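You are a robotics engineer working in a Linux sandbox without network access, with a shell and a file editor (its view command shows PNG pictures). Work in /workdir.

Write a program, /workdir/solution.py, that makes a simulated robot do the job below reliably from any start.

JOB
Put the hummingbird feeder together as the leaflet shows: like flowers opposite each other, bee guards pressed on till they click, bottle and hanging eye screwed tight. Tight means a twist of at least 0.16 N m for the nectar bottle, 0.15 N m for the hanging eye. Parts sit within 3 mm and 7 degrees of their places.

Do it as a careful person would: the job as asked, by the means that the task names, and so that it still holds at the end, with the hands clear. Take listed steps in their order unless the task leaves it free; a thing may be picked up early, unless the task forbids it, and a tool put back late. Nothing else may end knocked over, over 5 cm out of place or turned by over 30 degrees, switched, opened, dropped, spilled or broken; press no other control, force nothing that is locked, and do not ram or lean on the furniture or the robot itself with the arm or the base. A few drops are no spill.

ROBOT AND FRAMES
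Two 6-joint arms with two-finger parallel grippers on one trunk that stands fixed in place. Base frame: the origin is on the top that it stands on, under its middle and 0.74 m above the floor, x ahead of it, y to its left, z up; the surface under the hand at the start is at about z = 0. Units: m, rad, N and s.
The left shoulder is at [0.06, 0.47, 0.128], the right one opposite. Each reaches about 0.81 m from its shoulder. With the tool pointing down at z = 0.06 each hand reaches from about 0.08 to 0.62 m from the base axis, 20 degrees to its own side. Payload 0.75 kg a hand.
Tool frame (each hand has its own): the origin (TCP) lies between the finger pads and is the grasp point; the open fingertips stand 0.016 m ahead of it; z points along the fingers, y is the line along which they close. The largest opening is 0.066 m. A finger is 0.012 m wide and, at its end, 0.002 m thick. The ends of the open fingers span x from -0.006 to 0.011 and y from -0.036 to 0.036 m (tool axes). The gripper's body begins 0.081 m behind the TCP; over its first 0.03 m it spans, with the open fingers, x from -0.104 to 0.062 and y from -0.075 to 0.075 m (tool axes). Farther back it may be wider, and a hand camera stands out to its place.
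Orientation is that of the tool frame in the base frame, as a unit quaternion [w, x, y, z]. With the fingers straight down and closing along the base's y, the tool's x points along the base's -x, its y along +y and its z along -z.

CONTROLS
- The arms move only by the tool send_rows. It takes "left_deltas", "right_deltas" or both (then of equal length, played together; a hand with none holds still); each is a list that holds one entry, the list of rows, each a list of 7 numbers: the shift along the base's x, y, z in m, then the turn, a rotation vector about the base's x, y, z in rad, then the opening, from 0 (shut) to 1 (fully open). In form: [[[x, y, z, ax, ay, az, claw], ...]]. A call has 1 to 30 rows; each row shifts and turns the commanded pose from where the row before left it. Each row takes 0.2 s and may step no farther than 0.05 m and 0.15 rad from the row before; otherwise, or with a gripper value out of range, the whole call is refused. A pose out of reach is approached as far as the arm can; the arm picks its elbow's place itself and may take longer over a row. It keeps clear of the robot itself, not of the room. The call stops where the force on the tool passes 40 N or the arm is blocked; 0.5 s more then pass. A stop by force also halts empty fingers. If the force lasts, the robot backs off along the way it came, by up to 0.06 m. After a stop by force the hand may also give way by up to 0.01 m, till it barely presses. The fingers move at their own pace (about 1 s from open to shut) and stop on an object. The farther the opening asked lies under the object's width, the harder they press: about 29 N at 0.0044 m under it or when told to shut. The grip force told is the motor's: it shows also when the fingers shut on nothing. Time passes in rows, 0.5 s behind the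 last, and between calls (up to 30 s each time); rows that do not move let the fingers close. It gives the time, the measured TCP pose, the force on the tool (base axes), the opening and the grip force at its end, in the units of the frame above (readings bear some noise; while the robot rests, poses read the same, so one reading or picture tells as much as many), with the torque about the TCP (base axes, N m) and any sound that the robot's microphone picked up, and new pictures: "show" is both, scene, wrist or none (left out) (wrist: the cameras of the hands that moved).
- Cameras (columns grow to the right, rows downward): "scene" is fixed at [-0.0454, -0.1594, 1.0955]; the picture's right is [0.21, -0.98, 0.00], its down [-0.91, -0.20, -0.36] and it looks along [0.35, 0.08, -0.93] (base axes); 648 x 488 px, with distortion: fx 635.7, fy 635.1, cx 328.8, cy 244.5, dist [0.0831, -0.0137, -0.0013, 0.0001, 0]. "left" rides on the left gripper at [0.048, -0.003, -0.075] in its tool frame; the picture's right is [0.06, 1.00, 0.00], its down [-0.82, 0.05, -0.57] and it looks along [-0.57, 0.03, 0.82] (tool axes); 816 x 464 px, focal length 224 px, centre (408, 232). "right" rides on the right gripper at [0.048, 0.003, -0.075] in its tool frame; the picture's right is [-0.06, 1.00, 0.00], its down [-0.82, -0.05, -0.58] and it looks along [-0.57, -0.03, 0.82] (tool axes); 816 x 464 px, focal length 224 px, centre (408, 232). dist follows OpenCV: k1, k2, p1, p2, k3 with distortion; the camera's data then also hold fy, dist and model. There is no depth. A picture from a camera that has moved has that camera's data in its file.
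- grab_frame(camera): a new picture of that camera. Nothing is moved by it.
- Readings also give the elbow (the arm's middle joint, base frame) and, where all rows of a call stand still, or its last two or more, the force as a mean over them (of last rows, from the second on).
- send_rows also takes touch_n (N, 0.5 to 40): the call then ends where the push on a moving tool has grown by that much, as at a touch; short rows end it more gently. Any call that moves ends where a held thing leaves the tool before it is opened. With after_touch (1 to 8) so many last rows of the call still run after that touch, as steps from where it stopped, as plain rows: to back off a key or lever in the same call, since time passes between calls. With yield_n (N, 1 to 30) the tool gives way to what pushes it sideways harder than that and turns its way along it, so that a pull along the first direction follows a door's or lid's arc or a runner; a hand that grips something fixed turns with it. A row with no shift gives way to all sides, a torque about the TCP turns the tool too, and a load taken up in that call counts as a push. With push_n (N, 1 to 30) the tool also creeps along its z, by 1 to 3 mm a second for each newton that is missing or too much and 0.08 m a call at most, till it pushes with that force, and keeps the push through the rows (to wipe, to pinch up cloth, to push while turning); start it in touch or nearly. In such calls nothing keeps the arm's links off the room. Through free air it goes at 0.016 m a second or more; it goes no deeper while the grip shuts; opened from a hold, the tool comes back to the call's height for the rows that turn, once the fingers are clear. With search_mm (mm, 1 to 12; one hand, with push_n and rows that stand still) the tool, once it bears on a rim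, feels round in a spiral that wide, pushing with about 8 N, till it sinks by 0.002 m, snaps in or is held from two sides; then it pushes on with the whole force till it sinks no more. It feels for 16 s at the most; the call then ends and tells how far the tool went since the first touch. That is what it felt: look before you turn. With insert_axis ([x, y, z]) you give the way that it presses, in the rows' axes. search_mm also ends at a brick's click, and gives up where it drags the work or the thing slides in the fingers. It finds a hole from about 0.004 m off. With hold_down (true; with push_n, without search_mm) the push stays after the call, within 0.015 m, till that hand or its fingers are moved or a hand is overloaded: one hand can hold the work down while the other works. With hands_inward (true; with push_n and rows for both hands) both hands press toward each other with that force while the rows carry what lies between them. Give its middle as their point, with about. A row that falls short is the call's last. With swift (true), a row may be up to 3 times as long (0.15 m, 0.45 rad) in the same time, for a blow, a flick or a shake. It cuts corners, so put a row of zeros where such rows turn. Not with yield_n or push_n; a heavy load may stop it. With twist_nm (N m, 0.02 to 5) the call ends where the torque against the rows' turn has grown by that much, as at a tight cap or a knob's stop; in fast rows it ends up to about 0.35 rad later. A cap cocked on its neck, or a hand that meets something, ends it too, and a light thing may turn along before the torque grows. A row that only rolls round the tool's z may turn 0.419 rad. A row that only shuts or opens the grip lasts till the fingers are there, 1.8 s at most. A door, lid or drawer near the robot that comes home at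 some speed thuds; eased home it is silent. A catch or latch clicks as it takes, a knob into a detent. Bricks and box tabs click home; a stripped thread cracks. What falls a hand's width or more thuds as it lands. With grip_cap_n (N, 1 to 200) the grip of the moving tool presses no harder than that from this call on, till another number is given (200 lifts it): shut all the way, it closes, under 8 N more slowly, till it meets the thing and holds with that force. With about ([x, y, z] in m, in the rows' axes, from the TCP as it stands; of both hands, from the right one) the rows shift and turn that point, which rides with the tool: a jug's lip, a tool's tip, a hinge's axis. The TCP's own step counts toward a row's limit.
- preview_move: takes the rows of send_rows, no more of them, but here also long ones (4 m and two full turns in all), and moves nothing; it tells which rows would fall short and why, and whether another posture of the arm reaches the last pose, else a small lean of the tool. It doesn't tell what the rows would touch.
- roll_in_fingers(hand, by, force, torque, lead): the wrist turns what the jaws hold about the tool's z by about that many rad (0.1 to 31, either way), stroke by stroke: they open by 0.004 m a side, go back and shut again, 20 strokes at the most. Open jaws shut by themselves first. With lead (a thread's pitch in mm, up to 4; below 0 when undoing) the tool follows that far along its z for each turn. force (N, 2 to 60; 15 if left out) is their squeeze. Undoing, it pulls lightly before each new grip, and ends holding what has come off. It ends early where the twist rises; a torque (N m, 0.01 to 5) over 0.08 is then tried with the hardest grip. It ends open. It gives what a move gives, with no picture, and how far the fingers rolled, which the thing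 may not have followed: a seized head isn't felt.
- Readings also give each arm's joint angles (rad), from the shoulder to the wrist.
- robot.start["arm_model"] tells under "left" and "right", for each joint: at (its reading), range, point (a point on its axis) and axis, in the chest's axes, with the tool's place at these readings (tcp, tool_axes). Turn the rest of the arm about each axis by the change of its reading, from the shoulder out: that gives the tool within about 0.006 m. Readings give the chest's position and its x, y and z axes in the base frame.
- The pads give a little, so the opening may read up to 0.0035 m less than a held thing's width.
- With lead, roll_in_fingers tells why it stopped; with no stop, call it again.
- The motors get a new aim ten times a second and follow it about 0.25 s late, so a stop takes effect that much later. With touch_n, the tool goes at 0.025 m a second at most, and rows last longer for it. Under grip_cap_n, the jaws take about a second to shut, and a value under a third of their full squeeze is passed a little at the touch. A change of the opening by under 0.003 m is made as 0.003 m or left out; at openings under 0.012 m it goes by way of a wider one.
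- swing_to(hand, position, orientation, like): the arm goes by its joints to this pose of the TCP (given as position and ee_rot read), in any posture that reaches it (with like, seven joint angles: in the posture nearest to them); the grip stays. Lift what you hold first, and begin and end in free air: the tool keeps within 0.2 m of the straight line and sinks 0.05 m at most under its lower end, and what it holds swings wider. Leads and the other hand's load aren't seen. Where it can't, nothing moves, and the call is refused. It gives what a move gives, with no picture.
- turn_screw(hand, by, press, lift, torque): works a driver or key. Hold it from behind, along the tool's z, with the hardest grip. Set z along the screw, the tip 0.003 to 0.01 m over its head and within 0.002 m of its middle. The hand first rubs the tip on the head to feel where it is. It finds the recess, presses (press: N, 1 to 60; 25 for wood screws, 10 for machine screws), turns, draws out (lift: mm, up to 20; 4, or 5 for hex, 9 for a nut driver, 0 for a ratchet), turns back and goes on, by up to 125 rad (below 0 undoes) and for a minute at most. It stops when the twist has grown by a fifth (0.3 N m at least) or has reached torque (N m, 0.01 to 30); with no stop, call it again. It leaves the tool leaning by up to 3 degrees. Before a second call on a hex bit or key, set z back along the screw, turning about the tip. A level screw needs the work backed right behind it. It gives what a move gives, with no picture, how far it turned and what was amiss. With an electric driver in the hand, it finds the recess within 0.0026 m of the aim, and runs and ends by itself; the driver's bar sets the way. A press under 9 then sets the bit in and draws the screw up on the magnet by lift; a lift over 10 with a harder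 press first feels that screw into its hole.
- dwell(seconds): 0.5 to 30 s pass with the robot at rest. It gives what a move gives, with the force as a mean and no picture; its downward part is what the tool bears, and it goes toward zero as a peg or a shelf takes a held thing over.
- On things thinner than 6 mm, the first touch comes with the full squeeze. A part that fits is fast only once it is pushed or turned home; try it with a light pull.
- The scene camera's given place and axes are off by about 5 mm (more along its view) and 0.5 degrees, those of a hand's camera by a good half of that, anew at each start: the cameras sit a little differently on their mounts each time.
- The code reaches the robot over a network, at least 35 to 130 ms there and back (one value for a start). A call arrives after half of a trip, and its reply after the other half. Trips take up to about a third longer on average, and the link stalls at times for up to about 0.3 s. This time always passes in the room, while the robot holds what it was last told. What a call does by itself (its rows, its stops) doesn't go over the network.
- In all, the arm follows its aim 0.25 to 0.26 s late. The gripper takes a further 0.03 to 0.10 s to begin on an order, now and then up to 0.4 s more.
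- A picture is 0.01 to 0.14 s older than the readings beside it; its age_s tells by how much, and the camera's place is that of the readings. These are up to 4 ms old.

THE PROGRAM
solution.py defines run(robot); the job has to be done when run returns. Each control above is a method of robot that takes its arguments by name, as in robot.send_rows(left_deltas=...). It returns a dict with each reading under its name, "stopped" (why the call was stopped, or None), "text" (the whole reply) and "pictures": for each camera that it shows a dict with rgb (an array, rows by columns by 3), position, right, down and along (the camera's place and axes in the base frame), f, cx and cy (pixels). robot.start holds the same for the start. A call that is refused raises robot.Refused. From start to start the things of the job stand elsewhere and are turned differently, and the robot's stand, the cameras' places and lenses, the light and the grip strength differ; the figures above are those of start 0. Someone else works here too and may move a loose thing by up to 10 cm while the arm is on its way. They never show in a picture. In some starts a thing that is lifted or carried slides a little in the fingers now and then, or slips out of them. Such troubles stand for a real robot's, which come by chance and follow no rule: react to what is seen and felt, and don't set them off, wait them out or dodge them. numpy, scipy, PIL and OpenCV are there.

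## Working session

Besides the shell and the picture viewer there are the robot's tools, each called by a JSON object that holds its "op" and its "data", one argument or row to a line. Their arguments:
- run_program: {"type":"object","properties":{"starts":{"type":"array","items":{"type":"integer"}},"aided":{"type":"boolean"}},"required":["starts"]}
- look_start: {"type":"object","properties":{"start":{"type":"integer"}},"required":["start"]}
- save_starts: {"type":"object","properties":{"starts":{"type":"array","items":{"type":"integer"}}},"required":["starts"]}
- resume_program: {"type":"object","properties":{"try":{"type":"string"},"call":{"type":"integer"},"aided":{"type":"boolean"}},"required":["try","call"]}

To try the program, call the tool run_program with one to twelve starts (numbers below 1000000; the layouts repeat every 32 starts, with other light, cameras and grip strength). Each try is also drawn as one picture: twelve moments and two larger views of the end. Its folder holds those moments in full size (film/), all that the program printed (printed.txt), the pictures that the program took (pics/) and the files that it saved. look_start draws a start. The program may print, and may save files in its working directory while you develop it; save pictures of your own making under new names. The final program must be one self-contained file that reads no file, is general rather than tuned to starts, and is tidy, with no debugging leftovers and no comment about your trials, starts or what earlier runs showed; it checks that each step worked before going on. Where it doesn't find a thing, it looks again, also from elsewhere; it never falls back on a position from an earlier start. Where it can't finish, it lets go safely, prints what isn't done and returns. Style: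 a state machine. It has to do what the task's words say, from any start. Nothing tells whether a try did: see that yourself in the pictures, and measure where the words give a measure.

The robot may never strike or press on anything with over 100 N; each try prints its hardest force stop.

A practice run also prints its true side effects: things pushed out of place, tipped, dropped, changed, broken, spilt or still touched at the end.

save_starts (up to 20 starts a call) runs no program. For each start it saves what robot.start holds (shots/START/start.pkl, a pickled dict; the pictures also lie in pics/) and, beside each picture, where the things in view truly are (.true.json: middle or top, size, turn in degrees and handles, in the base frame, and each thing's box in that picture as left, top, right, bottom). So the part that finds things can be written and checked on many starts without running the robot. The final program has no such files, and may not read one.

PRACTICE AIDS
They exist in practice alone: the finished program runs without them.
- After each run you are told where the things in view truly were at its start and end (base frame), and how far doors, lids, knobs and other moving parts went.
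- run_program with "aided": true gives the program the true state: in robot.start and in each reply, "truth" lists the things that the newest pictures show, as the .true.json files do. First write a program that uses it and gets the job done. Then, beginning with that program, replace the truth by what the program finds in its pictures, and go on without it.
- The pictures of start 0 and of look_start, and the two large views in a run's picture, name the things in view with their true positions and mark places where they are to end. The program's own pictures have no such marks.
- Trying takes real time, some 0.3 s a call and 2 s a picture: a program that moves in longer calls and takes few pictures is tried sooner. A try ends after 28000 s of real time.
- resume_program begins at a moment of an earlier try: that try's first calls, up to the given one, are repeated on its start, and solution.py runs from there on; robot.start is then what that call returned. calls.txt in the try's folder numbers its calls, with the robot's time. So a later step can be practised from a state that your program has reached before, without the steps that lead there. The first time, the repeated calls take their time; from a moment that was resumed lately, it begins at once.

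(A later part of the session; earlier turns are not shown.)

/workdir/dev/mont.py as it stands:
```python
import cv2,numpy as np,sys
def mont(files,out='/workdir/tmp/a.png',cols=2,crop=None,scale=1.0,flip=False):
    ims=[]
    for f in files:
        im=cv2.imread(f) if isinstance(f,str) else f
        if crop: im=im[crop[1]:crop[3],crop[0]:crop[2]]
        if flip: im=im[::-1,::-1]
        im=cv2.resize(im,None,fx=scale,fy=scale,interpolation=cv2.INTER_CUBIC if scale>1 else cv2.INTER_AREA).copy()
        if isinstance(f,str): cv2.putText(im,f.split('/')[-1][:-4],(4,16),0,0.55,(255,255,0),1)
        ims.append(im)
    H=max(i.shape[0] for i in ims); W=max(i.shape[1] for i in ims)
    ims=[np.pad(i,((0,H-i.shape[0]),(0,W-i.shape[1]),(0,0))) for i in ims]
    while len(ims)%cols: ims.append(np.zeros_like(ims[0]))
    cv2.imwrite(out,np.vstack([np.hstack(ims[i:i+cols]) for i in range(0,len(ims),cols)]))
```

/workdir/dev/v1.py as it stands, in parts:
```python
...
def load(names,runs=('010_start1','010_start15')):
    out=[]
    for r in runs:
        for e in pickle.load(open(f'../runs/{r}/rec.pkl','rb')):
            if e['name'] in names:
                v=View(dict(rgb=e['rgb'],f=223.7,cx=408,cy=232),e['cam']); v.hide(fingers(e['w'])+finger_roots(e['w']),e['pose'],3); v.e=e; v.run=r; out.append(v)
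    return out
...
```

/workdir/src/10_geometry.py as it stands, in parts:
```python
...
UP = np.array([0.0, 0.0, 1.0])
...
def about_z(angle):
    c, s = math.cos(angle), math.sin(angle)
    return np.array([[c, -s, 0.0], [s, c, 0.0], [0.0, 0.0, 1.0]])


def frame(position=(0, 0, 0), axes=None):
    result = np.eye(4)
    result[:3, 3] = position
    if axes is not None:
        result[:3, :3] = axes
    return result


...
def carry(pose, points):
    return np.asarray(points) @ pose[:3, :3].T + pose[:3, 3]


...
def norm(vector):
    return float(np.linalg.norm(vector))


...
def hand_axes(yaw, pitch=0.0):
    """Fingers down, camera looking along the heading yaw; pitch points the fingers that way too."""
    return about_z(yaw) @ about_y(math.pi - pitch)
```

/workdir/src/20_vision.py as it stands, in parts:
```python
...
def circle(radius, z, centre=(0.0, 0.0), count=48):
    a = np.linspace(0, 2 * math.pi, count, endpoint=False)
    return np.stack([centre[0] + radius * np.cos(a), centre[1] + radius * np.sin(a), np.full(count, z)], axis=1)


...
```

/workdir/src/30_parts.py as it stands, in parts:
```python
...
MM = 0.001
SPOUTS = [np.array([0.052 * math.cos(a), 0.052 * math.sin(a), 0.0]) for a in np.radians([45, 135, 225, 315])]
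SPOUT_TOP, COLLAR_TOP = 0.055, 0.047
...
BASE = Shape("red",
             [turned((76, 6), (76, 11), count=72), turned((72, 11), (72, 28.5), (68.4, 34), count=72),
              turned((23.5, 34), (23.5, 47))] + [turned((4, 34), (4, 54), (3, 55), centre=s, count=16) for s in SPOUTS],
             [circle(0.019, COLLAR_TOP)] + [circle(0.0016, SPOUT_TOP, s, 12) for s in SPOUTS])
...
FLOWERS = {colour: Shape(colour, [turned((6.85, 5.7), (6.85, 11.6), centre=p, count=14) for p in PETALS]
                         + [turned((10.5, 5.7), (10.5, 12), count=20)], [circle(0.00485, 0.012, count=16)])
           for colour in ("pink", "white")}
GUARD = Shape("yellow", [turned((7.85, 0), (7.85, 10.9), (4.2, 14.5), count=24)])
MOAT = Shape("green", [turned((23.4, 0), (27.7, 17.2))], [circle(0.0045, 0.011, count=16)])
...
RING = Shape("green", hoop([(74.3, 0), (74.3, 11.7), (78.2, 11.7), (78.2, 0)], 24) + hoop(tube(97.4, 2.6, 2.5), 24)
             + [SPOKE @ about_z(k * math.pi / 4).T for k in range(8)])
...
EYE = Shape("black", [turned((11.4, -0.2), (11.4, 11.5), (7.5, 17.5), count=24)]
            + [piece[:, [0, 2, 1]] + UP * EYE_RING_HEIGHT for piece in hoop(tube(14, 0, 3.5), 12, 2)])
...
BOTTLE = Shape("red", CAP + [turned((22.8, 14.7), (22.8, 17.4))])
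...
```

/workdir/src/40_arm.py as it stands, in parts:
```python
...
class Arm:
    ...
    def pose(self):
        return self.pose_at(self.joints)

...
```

```bash
cd /workdir; tail -n 42 runs/014_start11/log.txt | cut -c1-200 | head -30; echo; tail -n 42 runs/014_start27/log.txt | cut -c1-200 | head -30; python3 - <<'E'
import sys; sys.path.insert(0,'dev')
from mont import mont
import glob
F=sorted(glob.glob('runs/014_start11/o*.jpg'))
mont([f for f in F if any(k in f for k in ('053','058','061','066','109','113'))],cols=3,crop=(330,130,730,470),scale=1.2)
E
```

```text
over 0.7807017543859649 [ 1.1 -0.9 17.2] base 0.9343434343434344 198 [0.3 0.2 0.3] spout [-0.1  0.3  0.1]
down None [0.2 0.1 0.3] [-0.9  3.2  5.4]
truth {'name': 'white flower', 'centre': [0.162, -0.07, 0.04], 'size': [0.035, 0.036, 0.012], 'yaw': 29.0, 'tilt': 0, 'foot_top_z': [0.034, 0.046]} {'name': 'feeder base', 'centre': [0.196, -0.031, 0.
see bee guard 1.0 [ 181.9 -216.4   -0.1] moved [-6.1 -4.4 -0.1]
see bee guard 0.0 [ 181.9 -216.4    0. ] moved [0. 0. 0.]
see bee guard 0.9318181818181818 [ 205.1 -260.7   -0.2] moved [-6.9 -5.7 -0.2]
see bee guard 0.9333333333333333 [ 205.  -260.5   -0.4] moved [-0.1  0.2 -0.4]
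grasp miss [-0.3  0.7 -0.5]
width 0.0146 33.0 0
held 1.0 [ 3.5  0.  15.1] [ 3.7 -0.  15. ] [-0.0012 -0.0029  1.    ]
over 1.0 [ 3.6  0.  15.4] base 0.9523809523809523 189 [ 0.3  0.9 -0.1] spout [ 0.3  0.7 -0.3]
settled 2 [-0.5  0.1 -0.1]
over 1.0 [ 3.3  0.1 15.7] base 0.9505494505494505 182 [-0.2 -0.1  0.4] spout [-0.3 -0.3  0.2]
(0, 0) hover [ 0.3 -0.  -2.6] [1.3 2.9 5.7] down [-0.6 -0.2  3.1] [ 1.8  5.3 16.5] H [ 2.7  0.2 16.4] [0.053, 0.068] 0
     H [ 3.1 -0.  16.1] spout [ 0.1 -0.1  0.2]
(1, 0) hover [ 0.8  0.3 -2.4] [1.7 3.5 5.4] down [ 0.2 -0.6  3. ] [ 1.3  3.  12.6] H [ 2.5  0.1 16.7] [0.054, 0.069] 0
     H [ 3.1  0.1 16.2] spout [-0.   0.4 -0.1]
(-1, 0) hover [-0.8 -0.2 -3.5] [0.7 3.  6.3] down [-1.5 -0.9  3.7] [ 2.8  5.8 14.5] H [ 2.7  0.2 16.6] [0.053, 0.068] 0
     H [ 2.9  0.3 16.4] spout [0.2 0.1 0. ]
(2, 0) hover [ 1.6  0.  -2.7] [1.3 3.3 5.6] down [ 2.  -1.1  2.3] [ 1.9  6.  16. ] H [ 2.5 -0.  17. ] [0.055, 0.07] 0
     H [ 2.7  0.2 16.6] spout [-0.1  0.2  0. ]
(-2, 0) hover [-2.3  0.1 -3. ] [0.6 3.7 5.1] down [-1.9 -0.9  3.8] [ 1.2  3.3 11.1] H [ 2.5  0.2 16.9] [0.054, 0.068] 0
     H [ 2.8  0.2 16.7] spout [0.1 0.4 0.1]
(0, 1) hover [-0.   1.2 -3.2] [1.3 2.8 5.4] down [0.1 0.5 3.3] [ 1.8  5.4 12.1] H [ 2.3  0.1 17.1] [0.055, 0.069] 0
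     H [ 2.6  0.1 16.8] spout [-0.1 -0.  -0.4]
(0, -1) hover [-0.3 -1.3 -2.6] [2.  3.7 5.5] down [ 0.3 -1.9  2.6] [ 1.1  1.8 15.1] H [ 2.4 -0.  17.2] [0.055, 0.07] 0
     H [ 2.7  0.4 16.9] spout [0.  0.3 0.2]
(0, 2) hover [-0.   2.1 -4.1] [1.7 2.7 5. ] down [-0.4  0.4  4. ] [ 0.9  3.  10.4] H [ 2.3  0.2 17.2] [0.054, 0.068] 0
     H [ 2.5  0.3 17.1] spout [-0.1  0.1 -0. ]
(0, -2) hover [-0.1 -2.4 -2.1] [0.7 1.9 5.2] down [-0.1 -2.9  2.7] [ 1.4  3.3 11.5] H [ 2.3  0.2 17.3] [0.055, 0.07] 0

width 0.0343 13.4 0
held 0.9137931034482759 [ 2.4  0.  16.2] [ 2.5 -0.6 16.3] [-0.0052 -0.0019  1.    ]
over 0.905982905982906 [ 3.  -0.2 16.1] base 0.9303482587064676 201 [-0.   0.2  1.2] spout [-0.   0.1  1.1]
settled 1 [ 0.3 -0.  -1.6]
over 0.8879310344827587 [ 3.  -0.2 16.1] base 0.9611650485436893 206 [0.2 0.2 0.3] spout [ 0.1 -0.1  0.1]
down None [-1.3  0.5 -0.4] [1.4 1.  5.5]
truth {'name': 'white flower', 'centre': [0.159, -0.104, 0.04], 'size': [0.035, 0.036, 0.012], 'yaw': -134.0, 'tilt': 0, 'foot_top_z': [0.034, 0.046]} {'name': 'feeder base', 'centre': [0.207, -0.082,
see bee guard 1.0 [ 357.3 -325.9   -0.1] moved [ 0.3  3.1 -0.1]
see bee guard 1.0 [ 357.3 -326.3    0. ] moved [-0.  -0.4  0. ]
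grasp miss [-0.4  1.2 -0.2]
width 0.0146 23.3 0
held 1.0 [ 4.1  0.  16.3] [ 4.2  0.2 16.7] [-0.0003 -0.0074  1.    ]
over 0.9615384615384616 [ 4.3  0.1 16.8] base 0.93 200 [-0.5  0.5  0. ] spout [-0.7  0.9 -0.1]
settled 1 [-0.2 -0.1 -1. ]
over 0.96 [ 4.1  0.4 17.1] base 0.941747572815534 206 [-0.  -0.2  0.1] spout [-0.2 -0.3 -0.1]
(0, 0) hover [ 0.  -0.5 -4.4] [ 1.5 -0.3  4.8] down [ 0.1 -0.6  2.8] [ 0.9  2.4 12.6] H [ 3.6  0.4 17.6] [0.054, 0.068] 0
     H [ 4.1  0.6 17.3] spout [-0.3  0.2 -0.8]
(1, 0) hover [ 1.4 -0.1 -3.4] [1.6 0.5 6.3] down [ 0.7 -0.1  2.2] [ 0.8  0.3 13.5] H [ 3.5  0.4 17.8] [0.054, 0.068] 0
     H [ 4.1  0.4 17.2] spout [0.7 0.7 0.4]
(-1, 0) hover [-1.5  0.1 -2.6] [0.8 1.2 5.3] down [-0.9 -0.5  3.4] [-0.4 -5.8  8.9] H [ 3.6  0.5 17.7] [0.053, 0.068] 0
     H [ 4.1  0.5 17.2] spout [-0.2 -0.   0.1]
(2, 0) hover [ 2.  -0.  -2.9] [1.  0.6 5.8] down [ 1.9 -0.6  2. ] [ 0.7  0.3 14.3] H [ 3.3  0.4 17.7] [0.054, 0.07] 2
     H [ 3.6  0.  17.2] spout [ 0.2  0.8 -0.2]
(-2, 0) hover [-2.1 -0.3 -3.1] [-0.3  0.8  5.2] down [-1.8 -0.5  4.5] [0.3 1.2 6. ] H [ 3.   0.2 17.8] [0.051, 0.068] 6
     H [ 3.6  0.  17.2] spout [-0.3 -0.4  0. ]
(0, 1) hover [ 0.1  0.8 -4.4] [1.  1.1 5.6] down [-0.4 -0.5  4. ] [-1.2  0.4  9.9] H [ 3.   0.1 17.8] [0.052, 0.068] 6
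     H [ 3.2 -0.  17.6] spout [ 0.7 -0.1 -0.1]
(0, -1) hover [ 0.4 -1.1 -2.4] [0.9 0.6 5.7] down [-0.7 -0.3  4.2] [ 0.   2.2 11.3] H [ 2.6  0.2 18.2] [0.052, 0.068] 6
     H [ 3.3  0.1 17.6] spout [ 0.3  0.1 -0. ]
(0, 2) hover [ 0.2  1.9 -3.7] [0.9 0.8 6. ] down [-0.5  0.6  3.2] [-1.   2.5  9.6] H [ 2.7  0.  18.1] [0.053, 0.069] 7
```

View /workdir/tmp/a.png

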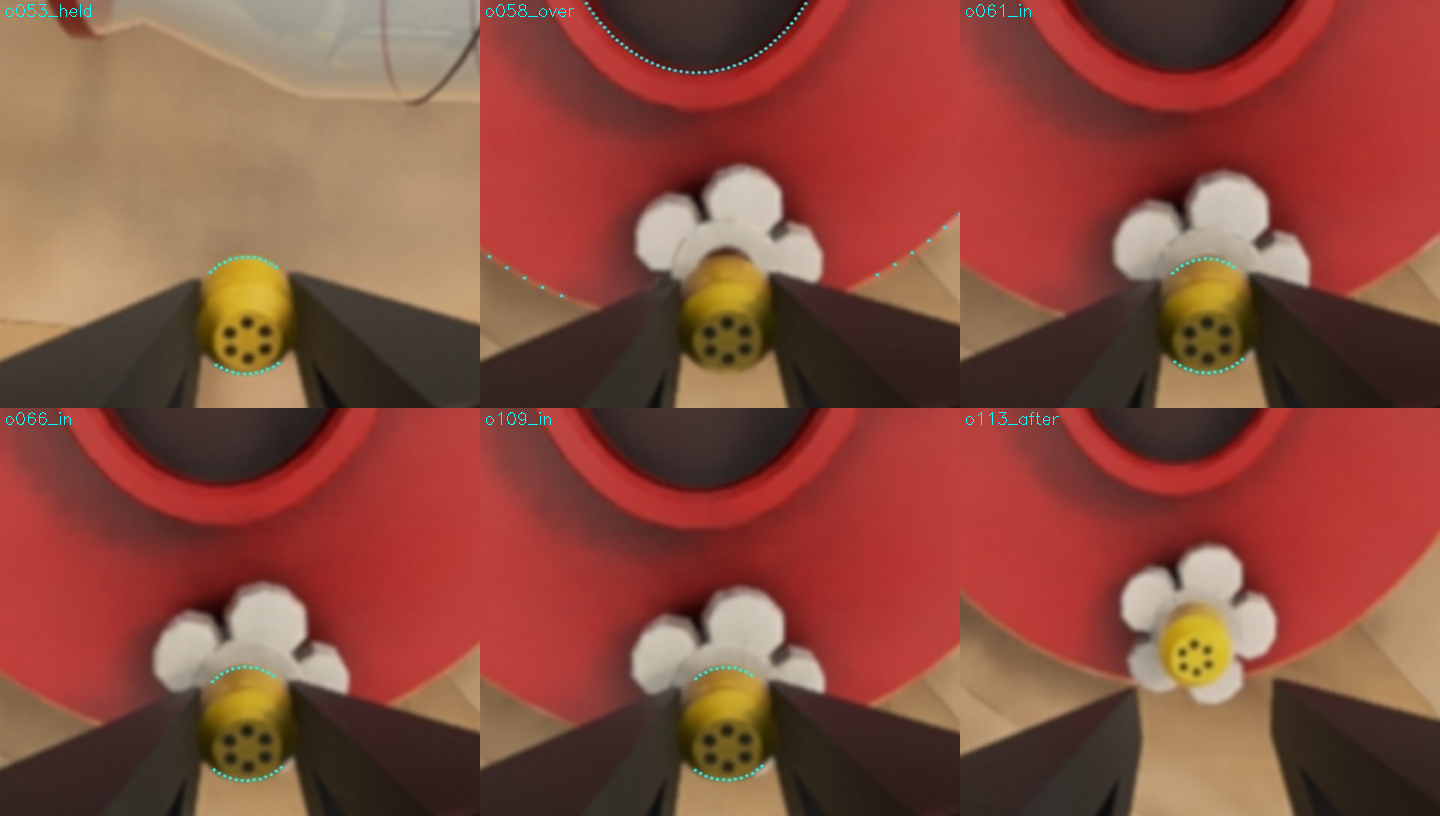

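```bash
cd /workdir; python3 - <<'E'
import sys; sys.path.insert(0,'dev')
from lib import *
S=pickle.load(open('shots/0/start.pkl','rb')); print(np.array(S['arm_model']['right']['range']))
def T(k): return json.load(open(f'shots/{k}/pics/000_scene.true.json'))['things']
R=np.array([.06,-.47]); L=np.array([.06,.47])
for k in range(32):
    t=T(k); g=lambda n:[o for o in t if o['name']==n]
    b=np.array(g('feeder base')[0]['centre'][:2]); cyl=[(0,0,.06),(.03,-.47,.12)]
    for o in t:
        c=np.array(o['centre'][:2]); d=np.array([math.cos(math.radians(o['yaw'])),math.sin(math.radians(o['yaw']))])
        if o['name']=='feeder base': continue
        if o['name']=='leaflet': cyl+=[(*(c+d*s+np.array([-d[1],d[0]])*-.062),.035) for s in np.linspace(-.19,.19,14)]
        elif o['name']=='nectar bottle' and o['tilt']>45: cyl+=[(*(c+d*s),.03) for s in (-.045,0,.045)]
        else: cyl.append((*c,o['size'][0]/2))
    cyl=np.array(cyl); G=np.array([[x,y] for x in np.arange(.1,.5,.01) for y in np.arange(-.4,.15,.01)]+[b])
    free=(np.linalg.norm(G[:,None]-cyl[:,:2],axis=2)-cyl[:,2]).min(1)-.1; dr=np.linalg.norm(G-R,axis=1); dl=np.linalg.norm(G-L,axis=1)
    ok=free>.008; best=np.argmin(np.where(ok&(dl<.66),dr,9))
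    ok2=(dr<.46)&(dr>.3)&(dl<.68); b2=np.argmax(np.where(ok2,free,-9))
    dist=lambda n:' '.join('%.2f'%norm(np.array(o['centre'][:2])-R) for o in g(n))
    print(k,'base',b,'dr %.2f dl %.2f free %.3f | nearest free dr %.2f | best free in zone %.3f'%(dr[-1],dl[-1],free[-1],dr[best],free[b2]),'| bottle',dist('nectar bottle'),'eye',dist('hanging eye'),'fl',dist('pink flower'),dist('white flower'),'g',dist('bee guard'),'m',dist('ant moat'))
E
ls tmp | head -50
```

```text
[[-3.0543  3.0543]
 [-1.8151  1.2217]
 [ 0.      0.    ]
 [ 0.0349  3.1067]
 [-3.0543  3.0543]
 [-1.8326  2.1991]
 [-3.0543  3.0543]]
0 base [ 0.303 -0.023] dr 0.51 dl 0.55 free 0.016 | nearest free dr 0.35 | best free in zone 0.048 | bottle 0.22 eye 0.65 fl 0.70 0.61 0.39 0.29 g 0.53 0.47 0.33 0.31 m 0.48
1 base [0.32 0.  ] dr 0.54 dl 0.54 free -0.003 | nearest free dr 0.55 | best free in zone -0.021 | bottle 0.17 eye 0.46 fl 0.60 0.41 0.55 0.33 g 0.44 0.55 0.35 0.43 m 0.36
2 base [0.27 0.05] dr 0.56 dl 0.47 free 0.010 | nearest free dr 0.49 | best free in zone -0.027 | bottle 0.40 eye 0.61 fl 0.37 0.29 0.43 0.50 g 0.38 0.32 0.37 0.35 m 0.16
3 base [ 0.262 -0.038] dr 0.48 dl 0.55 free 0.042 | nearest free dr 0.38 | best free in zone 0.066 | bottle 0.36 eye 0.69 fl 0.30 0.20 0.26 0.29 g 0.22 0.27 0.19 0.46 m 0.37
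4 base [ 0.228 -0.002] dr 0.50 dl 0.50 free 0.038 | nearest free dr 0.43 | best free in zone 0.026 | bottle 0.26 eye 0.36 fl 0.58 0.67 0.33 0.53 g 0.45 0.52 0.21 0.30 m 0.34
5 base [0.312 0.069] dr 0.59 dl 0.47 free 0.002 | nearest free dr 0.60 | best free in zone -0.020 | bottle 0.43 eye 0.65 fl 0.40 0.31 0.53 0.54 g 0.48 0.37 0.52 0.51 m 0.34
6 base [ 0.243 -0.053] dr 0.46 dl 0.55 free 0.026 | nearest free dr 0.34 | best free in zone 0.043 | bottle 0.32 eye 0.65 fl 0.23 0.20 0.55 0.40 g 0.21 0.54 0.18 0.25 m 0.38
7 base [ 0.187 -0.019] dr 0.47 dl 0.51 free 0.028 | nearest free dr 0.39 | best free in zone 0.033 | bottle 0.25 eye 0.66 fl 0.31 0.40 0.38 0.55 g 0.24 0.19 0.23 m 0.36
8 base [ 0.332 -0.009] dr 0.54 dl 0.55 free 0.021 | nearest free dr 0.43 | best free in zone 0.023 | bottle 0.48 eye 0.55 fl 0.33 0.34 0.65 0.42 g 0.50 0.37 0.27 0.43 m 0.24
9 base [ 0.214 -0.017] dr 0.48 dl 0.51 free 0.027 | nearest free dr 0.40 | best free in zone 0.043 | bottle 0.51 eye 0.59 fl 0.22 0.29 0.56 0.24 g 0.68 0.54 0.32 0.20 m 0.42
10 base [0.327 0.033] dr 0.57 dl 0.51 free 0.019 | nearest free dr 0.51 | best free in zone -0.026 | bottle 0.49 eye 0.90 fl 0.64 0.40 0.36 0.24 g 0.33 0.35 0.43 0.30 m 0.55
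11 base [ 0.196 -0.032] dr 0.46 dl 0.52 free 0.039 | nearest free dr 0.37 | best free in zone 0.044 | bottle 0.28 eye 0.48 fl 0.73 0.45 0.59 0.20 g 0.29 0.51 0.21 0.29 m 0.32
12 base [0.232 0.013] dr 0.51 dl 0.49 free 0.027 | nearest free dr 0.47 | best free in zone -0.004 | bottle 0.33 eye 0.69 fl 0.59 0.37 0.35 0.38 g 0.41 0.63 0.21 0.50 m 0.14
13 base [ 0.26  -0.034] dr 0.48 dl 0.54 free 0.025 | nearest free dr 0.33 | best free in zone 0.038 | bottle 0.39 eye 0.67 fl 0.20 0.20 0.25 0.50 g 0.34 0.37 0.30 0.27 m 0.54
14 base [0.33  0.065] dr 0.60 dl 0.49 free 0.044 | nearest free dr 0.55 | best free in zone -0.010 | bottle 0.32 eye 0.58 fl 0.22 0.33 0.52 0.43 g 0.41 0.32 0.27 0.53 m 0.48
15 base [0.299 0.103] dr 0.62 dl 0.44 free 0.009 | nearest free dr 0.55 | best free in zone -0.019 | bottle 0.26 eye 0.69 fl 0.38 0.34 0.51 0.31 g 0.42 0.48 0.37 0.24 m 0.60
16 base [0.25  0.001] dr 0.51 dl 0.51 free -0.002 | nearest free dr 0.46 | best free in zone 0.006 | bottle 0.36 eye 0.62 fl 0.17 0.33 0.16 0.57 g 0.26 0.35 0.18 0.57 m 0.40
17 base [0.175 0.037] dr 0.52 dl 0.45 free 0.019 | nearest free dr 0.49 | best free in zone -0.009 | bottle 0.43 eye 0.60 fl 0.53 0.36 0.40 0.45 g 0.21 0.36 0.26 0.49 m 0.31
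18 base [0.292 0.022] dr 0.54 dl 0.50 free 0.027 | nearest free dr 0.51 | best free in zone -0.035 | bottle 0.31 eye 0.38 fl 0.34 0.59 0.69 0.30 g 0.50 0.37 0.41 0.31 m 0.46
19 base [ 0.18  -0.024] dr 0.46 dl 0.51 free 0.022 | nearest free dr 0.42 | best free in zone 0.029 | bottle 0.37 eye 0.55 fl 0.53 0.50 0.45 0.24 g 0.30 0.60 0.34 0.55 m 0.62
20 base [0.233 0.064] dr 0.56 dl 0.44 free 0.040 | nearest free dr 0.50 | best free in zone -0.013 | bottle 0.36 eye 0.69 fl 0.32 0.37 0.62 0.40 g 0.25 0.29 0.30 0.21 m 0.55
21 base [ 0.32 -0.05] dr 0.49 dl 0.58 free -0.005 | nearest free dr 0.47 | best free in zone 0.002 | bottle 0.31 eye 0.41 fl 0.63 0.32 0.32 0.50 g 0.36 0.35 0.46 0.38 m 0.22
22 base [0.315 0.017] dr 0.55 dl 0.52 free 0.023 | nearest free dr 0.47 | best free in zone 0.004 | bottle 0.40 eye 0.59 fl 0.61 0.29 0.42 0.25 g 0.38 0.57 0.33 0.21 m 0.35
23 base [0.221 0.075] dr 0.57 dl 0.43 free 0.033 | nearest free dr 0.48 | best free in zone -0.009 | bottle 0.32 eye 0.55 fl 0.44 0.74 0.32 0.61 g 0.20 0.40 0.37 0.49 m 0.33
24 base [0.213 0.041] dr 0.53 dl 0.46 free 0.057 | nearest free dr 0.43 | best free in zone 0.029 | bottle 0.58 eye 0.70 fl 0.70 0.20 0.37 0.32 g 0.25 0.32 0.42 0.31 m 0.55
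25 base [ 0.173 -0.162] dr 0.33 dl 0.64 free 0.028 | nearest free dr 0.29 | best free in zone 0.045 | bottle 0.43 eye 0.57 fl 0.67 0.51 0.47 0.28 g 0.39 0.22 0.48 0.42 m 0.15
26 base [0.295 0.018] dr 0.54 dl 0.51 free 0.050 | nearest free dr 0.48 | best free in zone -0.010 | bottle 0.37 eye 0.62 fl 0.37 0.29 0.26 0.35 g 0.25 0.36 0.38 0.52 m 0.51
27 base [ 0.208 -0.082] dr 0.42 dl 0.57 free 0.049 | nearest free dr 0.31 | best free in zone 0.061 | bottle 0.56 eye 0.65 fl 0.27 0.60 0.19 0.20 g 0.33 0.56 0.27 0.35 m 0.46
28 base [ 0.285 -0.036] dr 0.49 dl 0.55 free 0.018 | nearest free dr 0.46 | best free in zone 0.008 | bottle 0.46 eye 0.62 fl 0.23 0.45 0.37 0.23 g 0.32 0.29 0.23 0.37 m 0.29
29 base [ 0.336 -0.014] dr 0.53 dl 0.56 free 0.018 | nearest free dr 0.47 | best free in zone -0.002 | bottle 0.20 eye 0.66 fl 0.34 0.62 0.38 0.23 g 0.35 0.38 0.35 0.26 m 0.41
30 base [0.199 0.072] dr 0.56 dl 0.42 free 0.033 | nearest free dr 0.50 | best free in zone -0.016 | bottle 0.57 eye 0.37 fl 0.64 0.28 0.41 0.22 g 0.47 0.34 0.56 0.43 m 0.35
31 base [0.384 0.023] dr 0.59 dl 0.55 free 0.003 | nearest free dr 0.54 | best free in zone -0.018 | bottle 0.39 eye 0.70 fl 0.50 0.32 0.67 0.54 g 0.48 0.46 0.41 0.34 m 0.33
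a.png
b.png
basefits.pkl
basefits2.pkl
bottle.png
eye.png
flower.png
glass.png
guard.png
lay.py
moat.png
ring.png
s_bottle.pkl
s_eye.pkl
s_flower.pkl
s_glass.pkl
s_guard.pkl
s_moat.pkl
s_ring.pkl
sheet.py
sheet0.png
sheet1.png
sheet2.png
sheet3.png
```

```bash
cd /workdir; ls runs/005_start0/pics | head -5; python3 - <<'E'
import sys; sys.path.insert(0,'dev')
from lib import *
import glob
# find a wrist picture which shows the leaflet well
best=[]
for k in range(32):
    for s in ('scene',):
        t=json.load(open(f'shots/{k}/pics/000_{s}.true.json'))['things']
        for o in t:
            if o['name']=='leaflet' and 'box' in o:
                b=np.clip(o['box'],0,[648,488,648,488]); best.append(((b[2]-b[0])*(b[3]-b[1]),k,s,b))
best.sort(key=lambda x:-x[0])
ims=[]
for a,k,s,b in best[:2]:
    im=cv2.imread(f'shots/{k}/pics/000_{s}.png')[b[1]:b[3],b[0]:b[2]]; ims.append(cv2.resize(im,None,fx=2,fy=2,interpolation=cv2.INTER_CUBIC))
mont(ims,cols=2)
E
```

```text
000_left.json
000_left.png
000_right.json
000_right.png
000_scene.json
```

View /workdir/tmp/a.png

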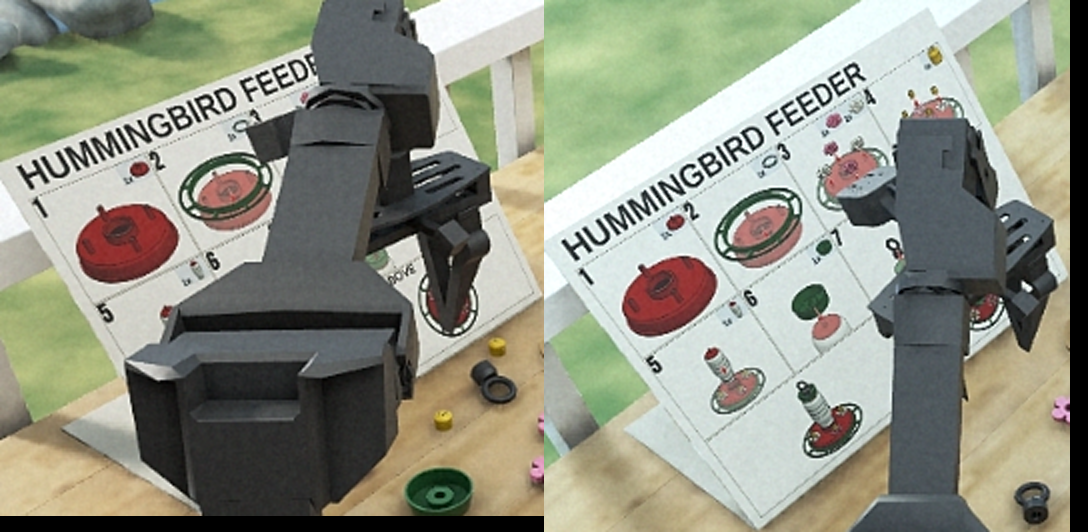

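```bash
cd /workdir; cat > src/32_kinds.py <<'E'


TIP = np.array([0.0034, 0.0, 0.0152])


class Kind:
    """A sort of part: its looks, the room it takes (discs of height and radius, mm) and how the fingers take it."""

    def __init__(self, name, shape, discs, width, force, height, depth, spins=None, aside=0.0, studs=()):
        self.name, self.shape, self.width, self.force = name, shape, width * MM, force
        self.discs = np.array([[0, 0, z * MM, r * MM] for z, r in discs] + list(studs))
        self.radius = self.discs[:, 3].max()
        self.hull = np.vstack([circle(r, z, (x, y), 8 if r < 0.05 else 16) for x, y, z, r in self.discs])
        self.height, self.depth, self.aside = height * MM, depth * MM, aside * MM
        self.spins = spins

    def cylinders(self, pose):
        lean = norm(pose[:2, 2])
        return [(x, y, radius, z + radius * lean)
                for (x, y, z), radius in zip(carry(pose, self.discs[:, :3]), self.discs[:, 3])]

    def grasp(self, spin, lean):
        """The hand's pose in the part's axes."""
        pinch = about_z(spin) @ [0.0, self.aside, self.height] * 1.0
        return frame(pinch, hand_axes(spin, lean)) @ frame(UP * self.depth - TIP)

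    def resting(self, x, y, axes):
        """The pose with these axes that just touches the table, the gripped point over x, y."""
        pinch = axes[:, 2] * self.height
        return frame([x - pinch[0], y - pinch[1], -(self.hull @ axes[2]).min()], axes)


def every(count, first=0.0):
    return first + np.arange(count) * 2 * math.pi / count


FEEDER_BASE = Kind("base", BASE, [(0, 70), (11, 76), (34, 72), (47, 23.5)], 47, 40, 43, 6,
                   studs=[[*spout[:2], SPOUT_TOP, 0.004] for spout in SPOUTS])
PERCH_RING = Kind("perch ring", RING, [(0, 100), (5, 100), (12, 78)], 3.9, 40, 9, 3.5, every(8, math.pi / 8), 76.2)
PINK_FLOWER, WHITE_FLOWER = (Kind(f"{colour} flower", FLOWERS[colour], [(0, 8), (12, 18)], 35, 15, 8.6, 5.6,
                                  every(10, math.pi / 2)) for colour in ("pink", "white"))
BEE_GUARD = Kind("bee guard", GUARD, [(0, 7.85), (11, 7.85), (14.5, 4.2)], 15.7, 20, 7, 5)
NECTAR_BOTTLE = Kind("bottle", BOTTLE, [(0, 18), (17, 23), (48, 29), (70, 29), (91, 29), (112, 29), (122, 23), (141, 3.5)],
                     58, 40, 85, 9)
ANT_MOAT = Kind("ant moat", MOAT, [(0, 23.4), (17.2, 27.7)], 55.4, 12, 16, 10)
HANGING_EYE = Kind("hanging eye", EYE, [(0, 11.4), (11.5, 11.4), (30.7, 17.5), (48, 5)], 35, 30, 30.7, 4, every(2, math.pi / 2))


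class Part:
    """One part; seat is its place in the base's axes once it is mounted."""

    def __init__(self, kind, pose):
        self.kind, self.pose, self.seat = kind, pose, None

    @property
    def upright(self):
        return self.pose[2, 2] > 0.9

    @property
    def place(self):
        return carry(self.pose, UP * self.kind.height)[:2]
E
python3 - <<'E'
import pickle,glob,sys
sys.path.insert(0,'/workdir/dev')
from lib import *
print(open('/workdir/dev/v1.py').read()); print(open('/workdir/dev/g6.py').read())
E
```

```text
from lib import *
def load(names,runs=('010_start1','010_start15')):
    out=[]
    for r in runs:
        for e in pickle.load(open(f'../runs/{r}/rec.pkl','rb')):
            if e['name'] in names:
                v=View(dict(rgb=e['rgb'],f=223.7,cx=408,cy=232),e['cam']); v.hide(fingers(e['w'])+finger_roots(e['w']),e['pose'],3); v.e=e; v.run=r; out.append(v)
    return out
if __name__=='__main__':
    ims=[]
    for v in load(sys.argv[2:]):
        c=np.array(v.e['o']['centre']); u=v.project(c); r=int(223.7*float(sys.argv[1].split(",")[0])/((c-v.camera[:3,3])@v.camera[:3,2]))
        im=np.pad(v.e['rgb'],((300,300),(300,300),(0,0)))[int(u[1])+300-r:int(u[1])+300+r,int(u[0])+300-r:int(u[0])+300+r,::-1][::-1,::-1]
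        ims.append(sq(np.ascontiguousarray(im),int(sys.argv[1].split(",")[1])))
    mont(ims,cols=1620//int(sys.argv[1].split(",")[1]))

from v1 import *
def polar(r,a): return np.array([r*math.cos(a),r*math.sin(a),0.0])*MM
def band(profile,count=24,sub=3):
    return [np.array([polar(r,a)+[0,0,z*MM] for r,z in profile for a in np.linspace(k,k+1,sub)*2*math.pi/count]) for k in range(count)]
def flower(s,col='pink'):
    return Shape(col,[turned((s['pr'],s['p0']),(s['pr'],s['p1']),centre=polar(s['pc'],a),count=14) for a in np.radians(np.arange(5)*72)]+[turned((s['hr'],s['p0']),(s['hr'],s['h1']),count=20)],[circle(s['hole']*MM,s['h1']*MM,count=16)])
def guard(s): return Shape('yellow',[turned((s['r'],s['z0']),(s['r'],s['h']),(s['rt'],14.5),count=24)])
def moat(s): return Shape('green',[turned((s['r0'],s['z0']),(s['r1'],s['h']))],[circle(s['hole']*MM,s['hub']*MM,count=16)])
def ring(s): return Shape('green',band([(s['ri'],0),(s['ri'],s['h']),(s['ro'],s['h']),(s['ro'],0)])+band([(s['rr']+s['rt']*math.cos(a),s['rz']+s['rt']*math.sin(a)) for a in np.radians(np.arange(6)*60)])+[np.array([[r,y,z] for r in (s['ro'],s['rr']) for y in (-s['sw'],s['sw']) for z in (s['s0'],s['s1'])])*MM@about_z(a).T for a in np.radians(np.arange(8)*45+SP)])
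def eye(s): return Shape('black',[turned((s['r'],s['z0']),(s['r'],s['h']),(s['r2'],s['h2']),count=24)]+[p[:,[0,2,1]]+[0,0,s['c']*MM] for p in band([(s['R']+s['t']*math.cos(a),s['t']*math.sin(a)) for a in np.radians(np.arange(8)*45)],12,2)])
def bottle(s): return Shape('red',[turned((s['cr'],s['c0']),(s['cr'],s['c1'])),turned((s['sr'],s['c1']),(s['sr'],s['top']),count=16),turned((s['br'],s['b0']),(s['br'],s['b1']))])
def glass(s): return Shape('white',[turned((s['nr'],s['n0']),(s['nr'],16)),turned((s['r1'],20),(s['r1'],s['z1'])),turned((s['r1'],s['z1']),(s['r'],s['z2']),(s['r'],s['z3']),(24,115))])
SP=0; import os; EY=int(os.environ.get('EY',-90))
def flat(o): return on_table(*o['centre'][:2],math.radians(o['yaw']))
def lying(o,mid): R=about_z(math.radians(o['yaw']))@about_y(math.radians(o['tilt'])); return frame(np.array(o['centre'])-R[:,2]*mid,R)
JOBS=dict(
 flower=(['pink flower'],flower,dict(pr=6.5,pc=12,p0=6,p1=11.5,hr=9,h1=12,hole=4.5),flat,[.01,.01,.0003,.005,.005,.4]),
 guard=(['bee guard'],guard,dict(r=8,z0=0,h=10.5,rt=4.5),flat,[.01,.01,.0003,.005,.005,.001]),
 moat=(['ant moat'],moat,dict(r0=25.5,r1=28,h=17,z0=0,hole=4.2,hub=9),flat,[.01,.01,.0003,.005,.005,.001]),
 ring=(['perch ring'],ring,dict(ri=73.5,ro=80,h=12,rr=97,rt=3,rz=4,sw=2.5,s0=2,s1=6),flat,[.01,.01,.0003,.003,.003,.2]),
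 eye=(['hanging eye'],eye,dict(r=11.5,z0=0,h=12,r2=8,h2=16,c=30,R=14.5,t=3.7),lambda o:lying(dict(o,yaw=o['yaw']+EY),.024)@frame(axes=about_z(math.pi/2)),[.005]*3+[.1]*3),
 bottle=(['nectar bottle'],bottle,dict(cr=23,c0=118,c1=122,sr=3.5,top=141,br=23,b0=15,b1=18),lambda o:lying(o,.0705),[.0003,.005,.005,.05,.01,.001]),
 glass=(['nectar bottle'],glass,dict(nr=18,n0=0,r1=21,z1=28,r=29,z2=48,z3=108),lambda o:lying(o,.0705),[.0001]*3+[.0005,.0005,.001]))
if __name__=='__main__':
  for job in sys.argv[1:]:
    names,make,s0,place,doubt=JOBS[job]; V=load(names); P=[]
    for v in V:
        cal=pickle.load(open(f'../runs/{v.run}/cal.pkl','rb')); side='left' if job in('ring','eye') else 'right'
        T=place(v.e['o'])
        dq={('010_start1','right'):-.0275,('010_start1','left'):-.006}.get((v.run,side),0)
        if dq: S=np.array([.06,.47 if side=='left' else -.47,0]); T=frame(S,about_z(dq*(1 if side=='right' else -1)))@frame(-S)@T
        if job=='glass': sb=pickle.load(open('../tmp/s_bottle.pkl','rb')); T=fit(v,bottle(sb),T,JOBS['bottle'][4],(16,10,6,4,3,2)).pose
        else: T=fit(v,make(s0),T,doubt,(16,10,6,4,3,2)).pose
        P.append(T)
    s=refine_shape(make,s0,[k for k in s0 if k!='top'],V,P,doubt,(4,3,3,2,2,2),sig=2.0); pickle.dump(s,open(f'../tmp/s_{job}.pkl','wb'))
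    F=[fit(v,make(s),p,doubt,(3,2,2)) for v,p in zip(V,P)]; print(job,np.round([f.agreement for f in F],2))
    print((np.array([f.pose[:3,3] for f in F])*1000).round(1).T)
    mont([sq(draw(v,[(make(s),f.pose)],4 if job in('flower','guard','moat','eye') else 3,8),400) for v,f in list(zip(V,F))[:8 if job=='eye' else 4]],out=f'../tmp/{job}.png',cols=4)
  mont([cv2.imread(f'../tmp/{j}.png') for j in sys.argv[1:]],cols=1)
```

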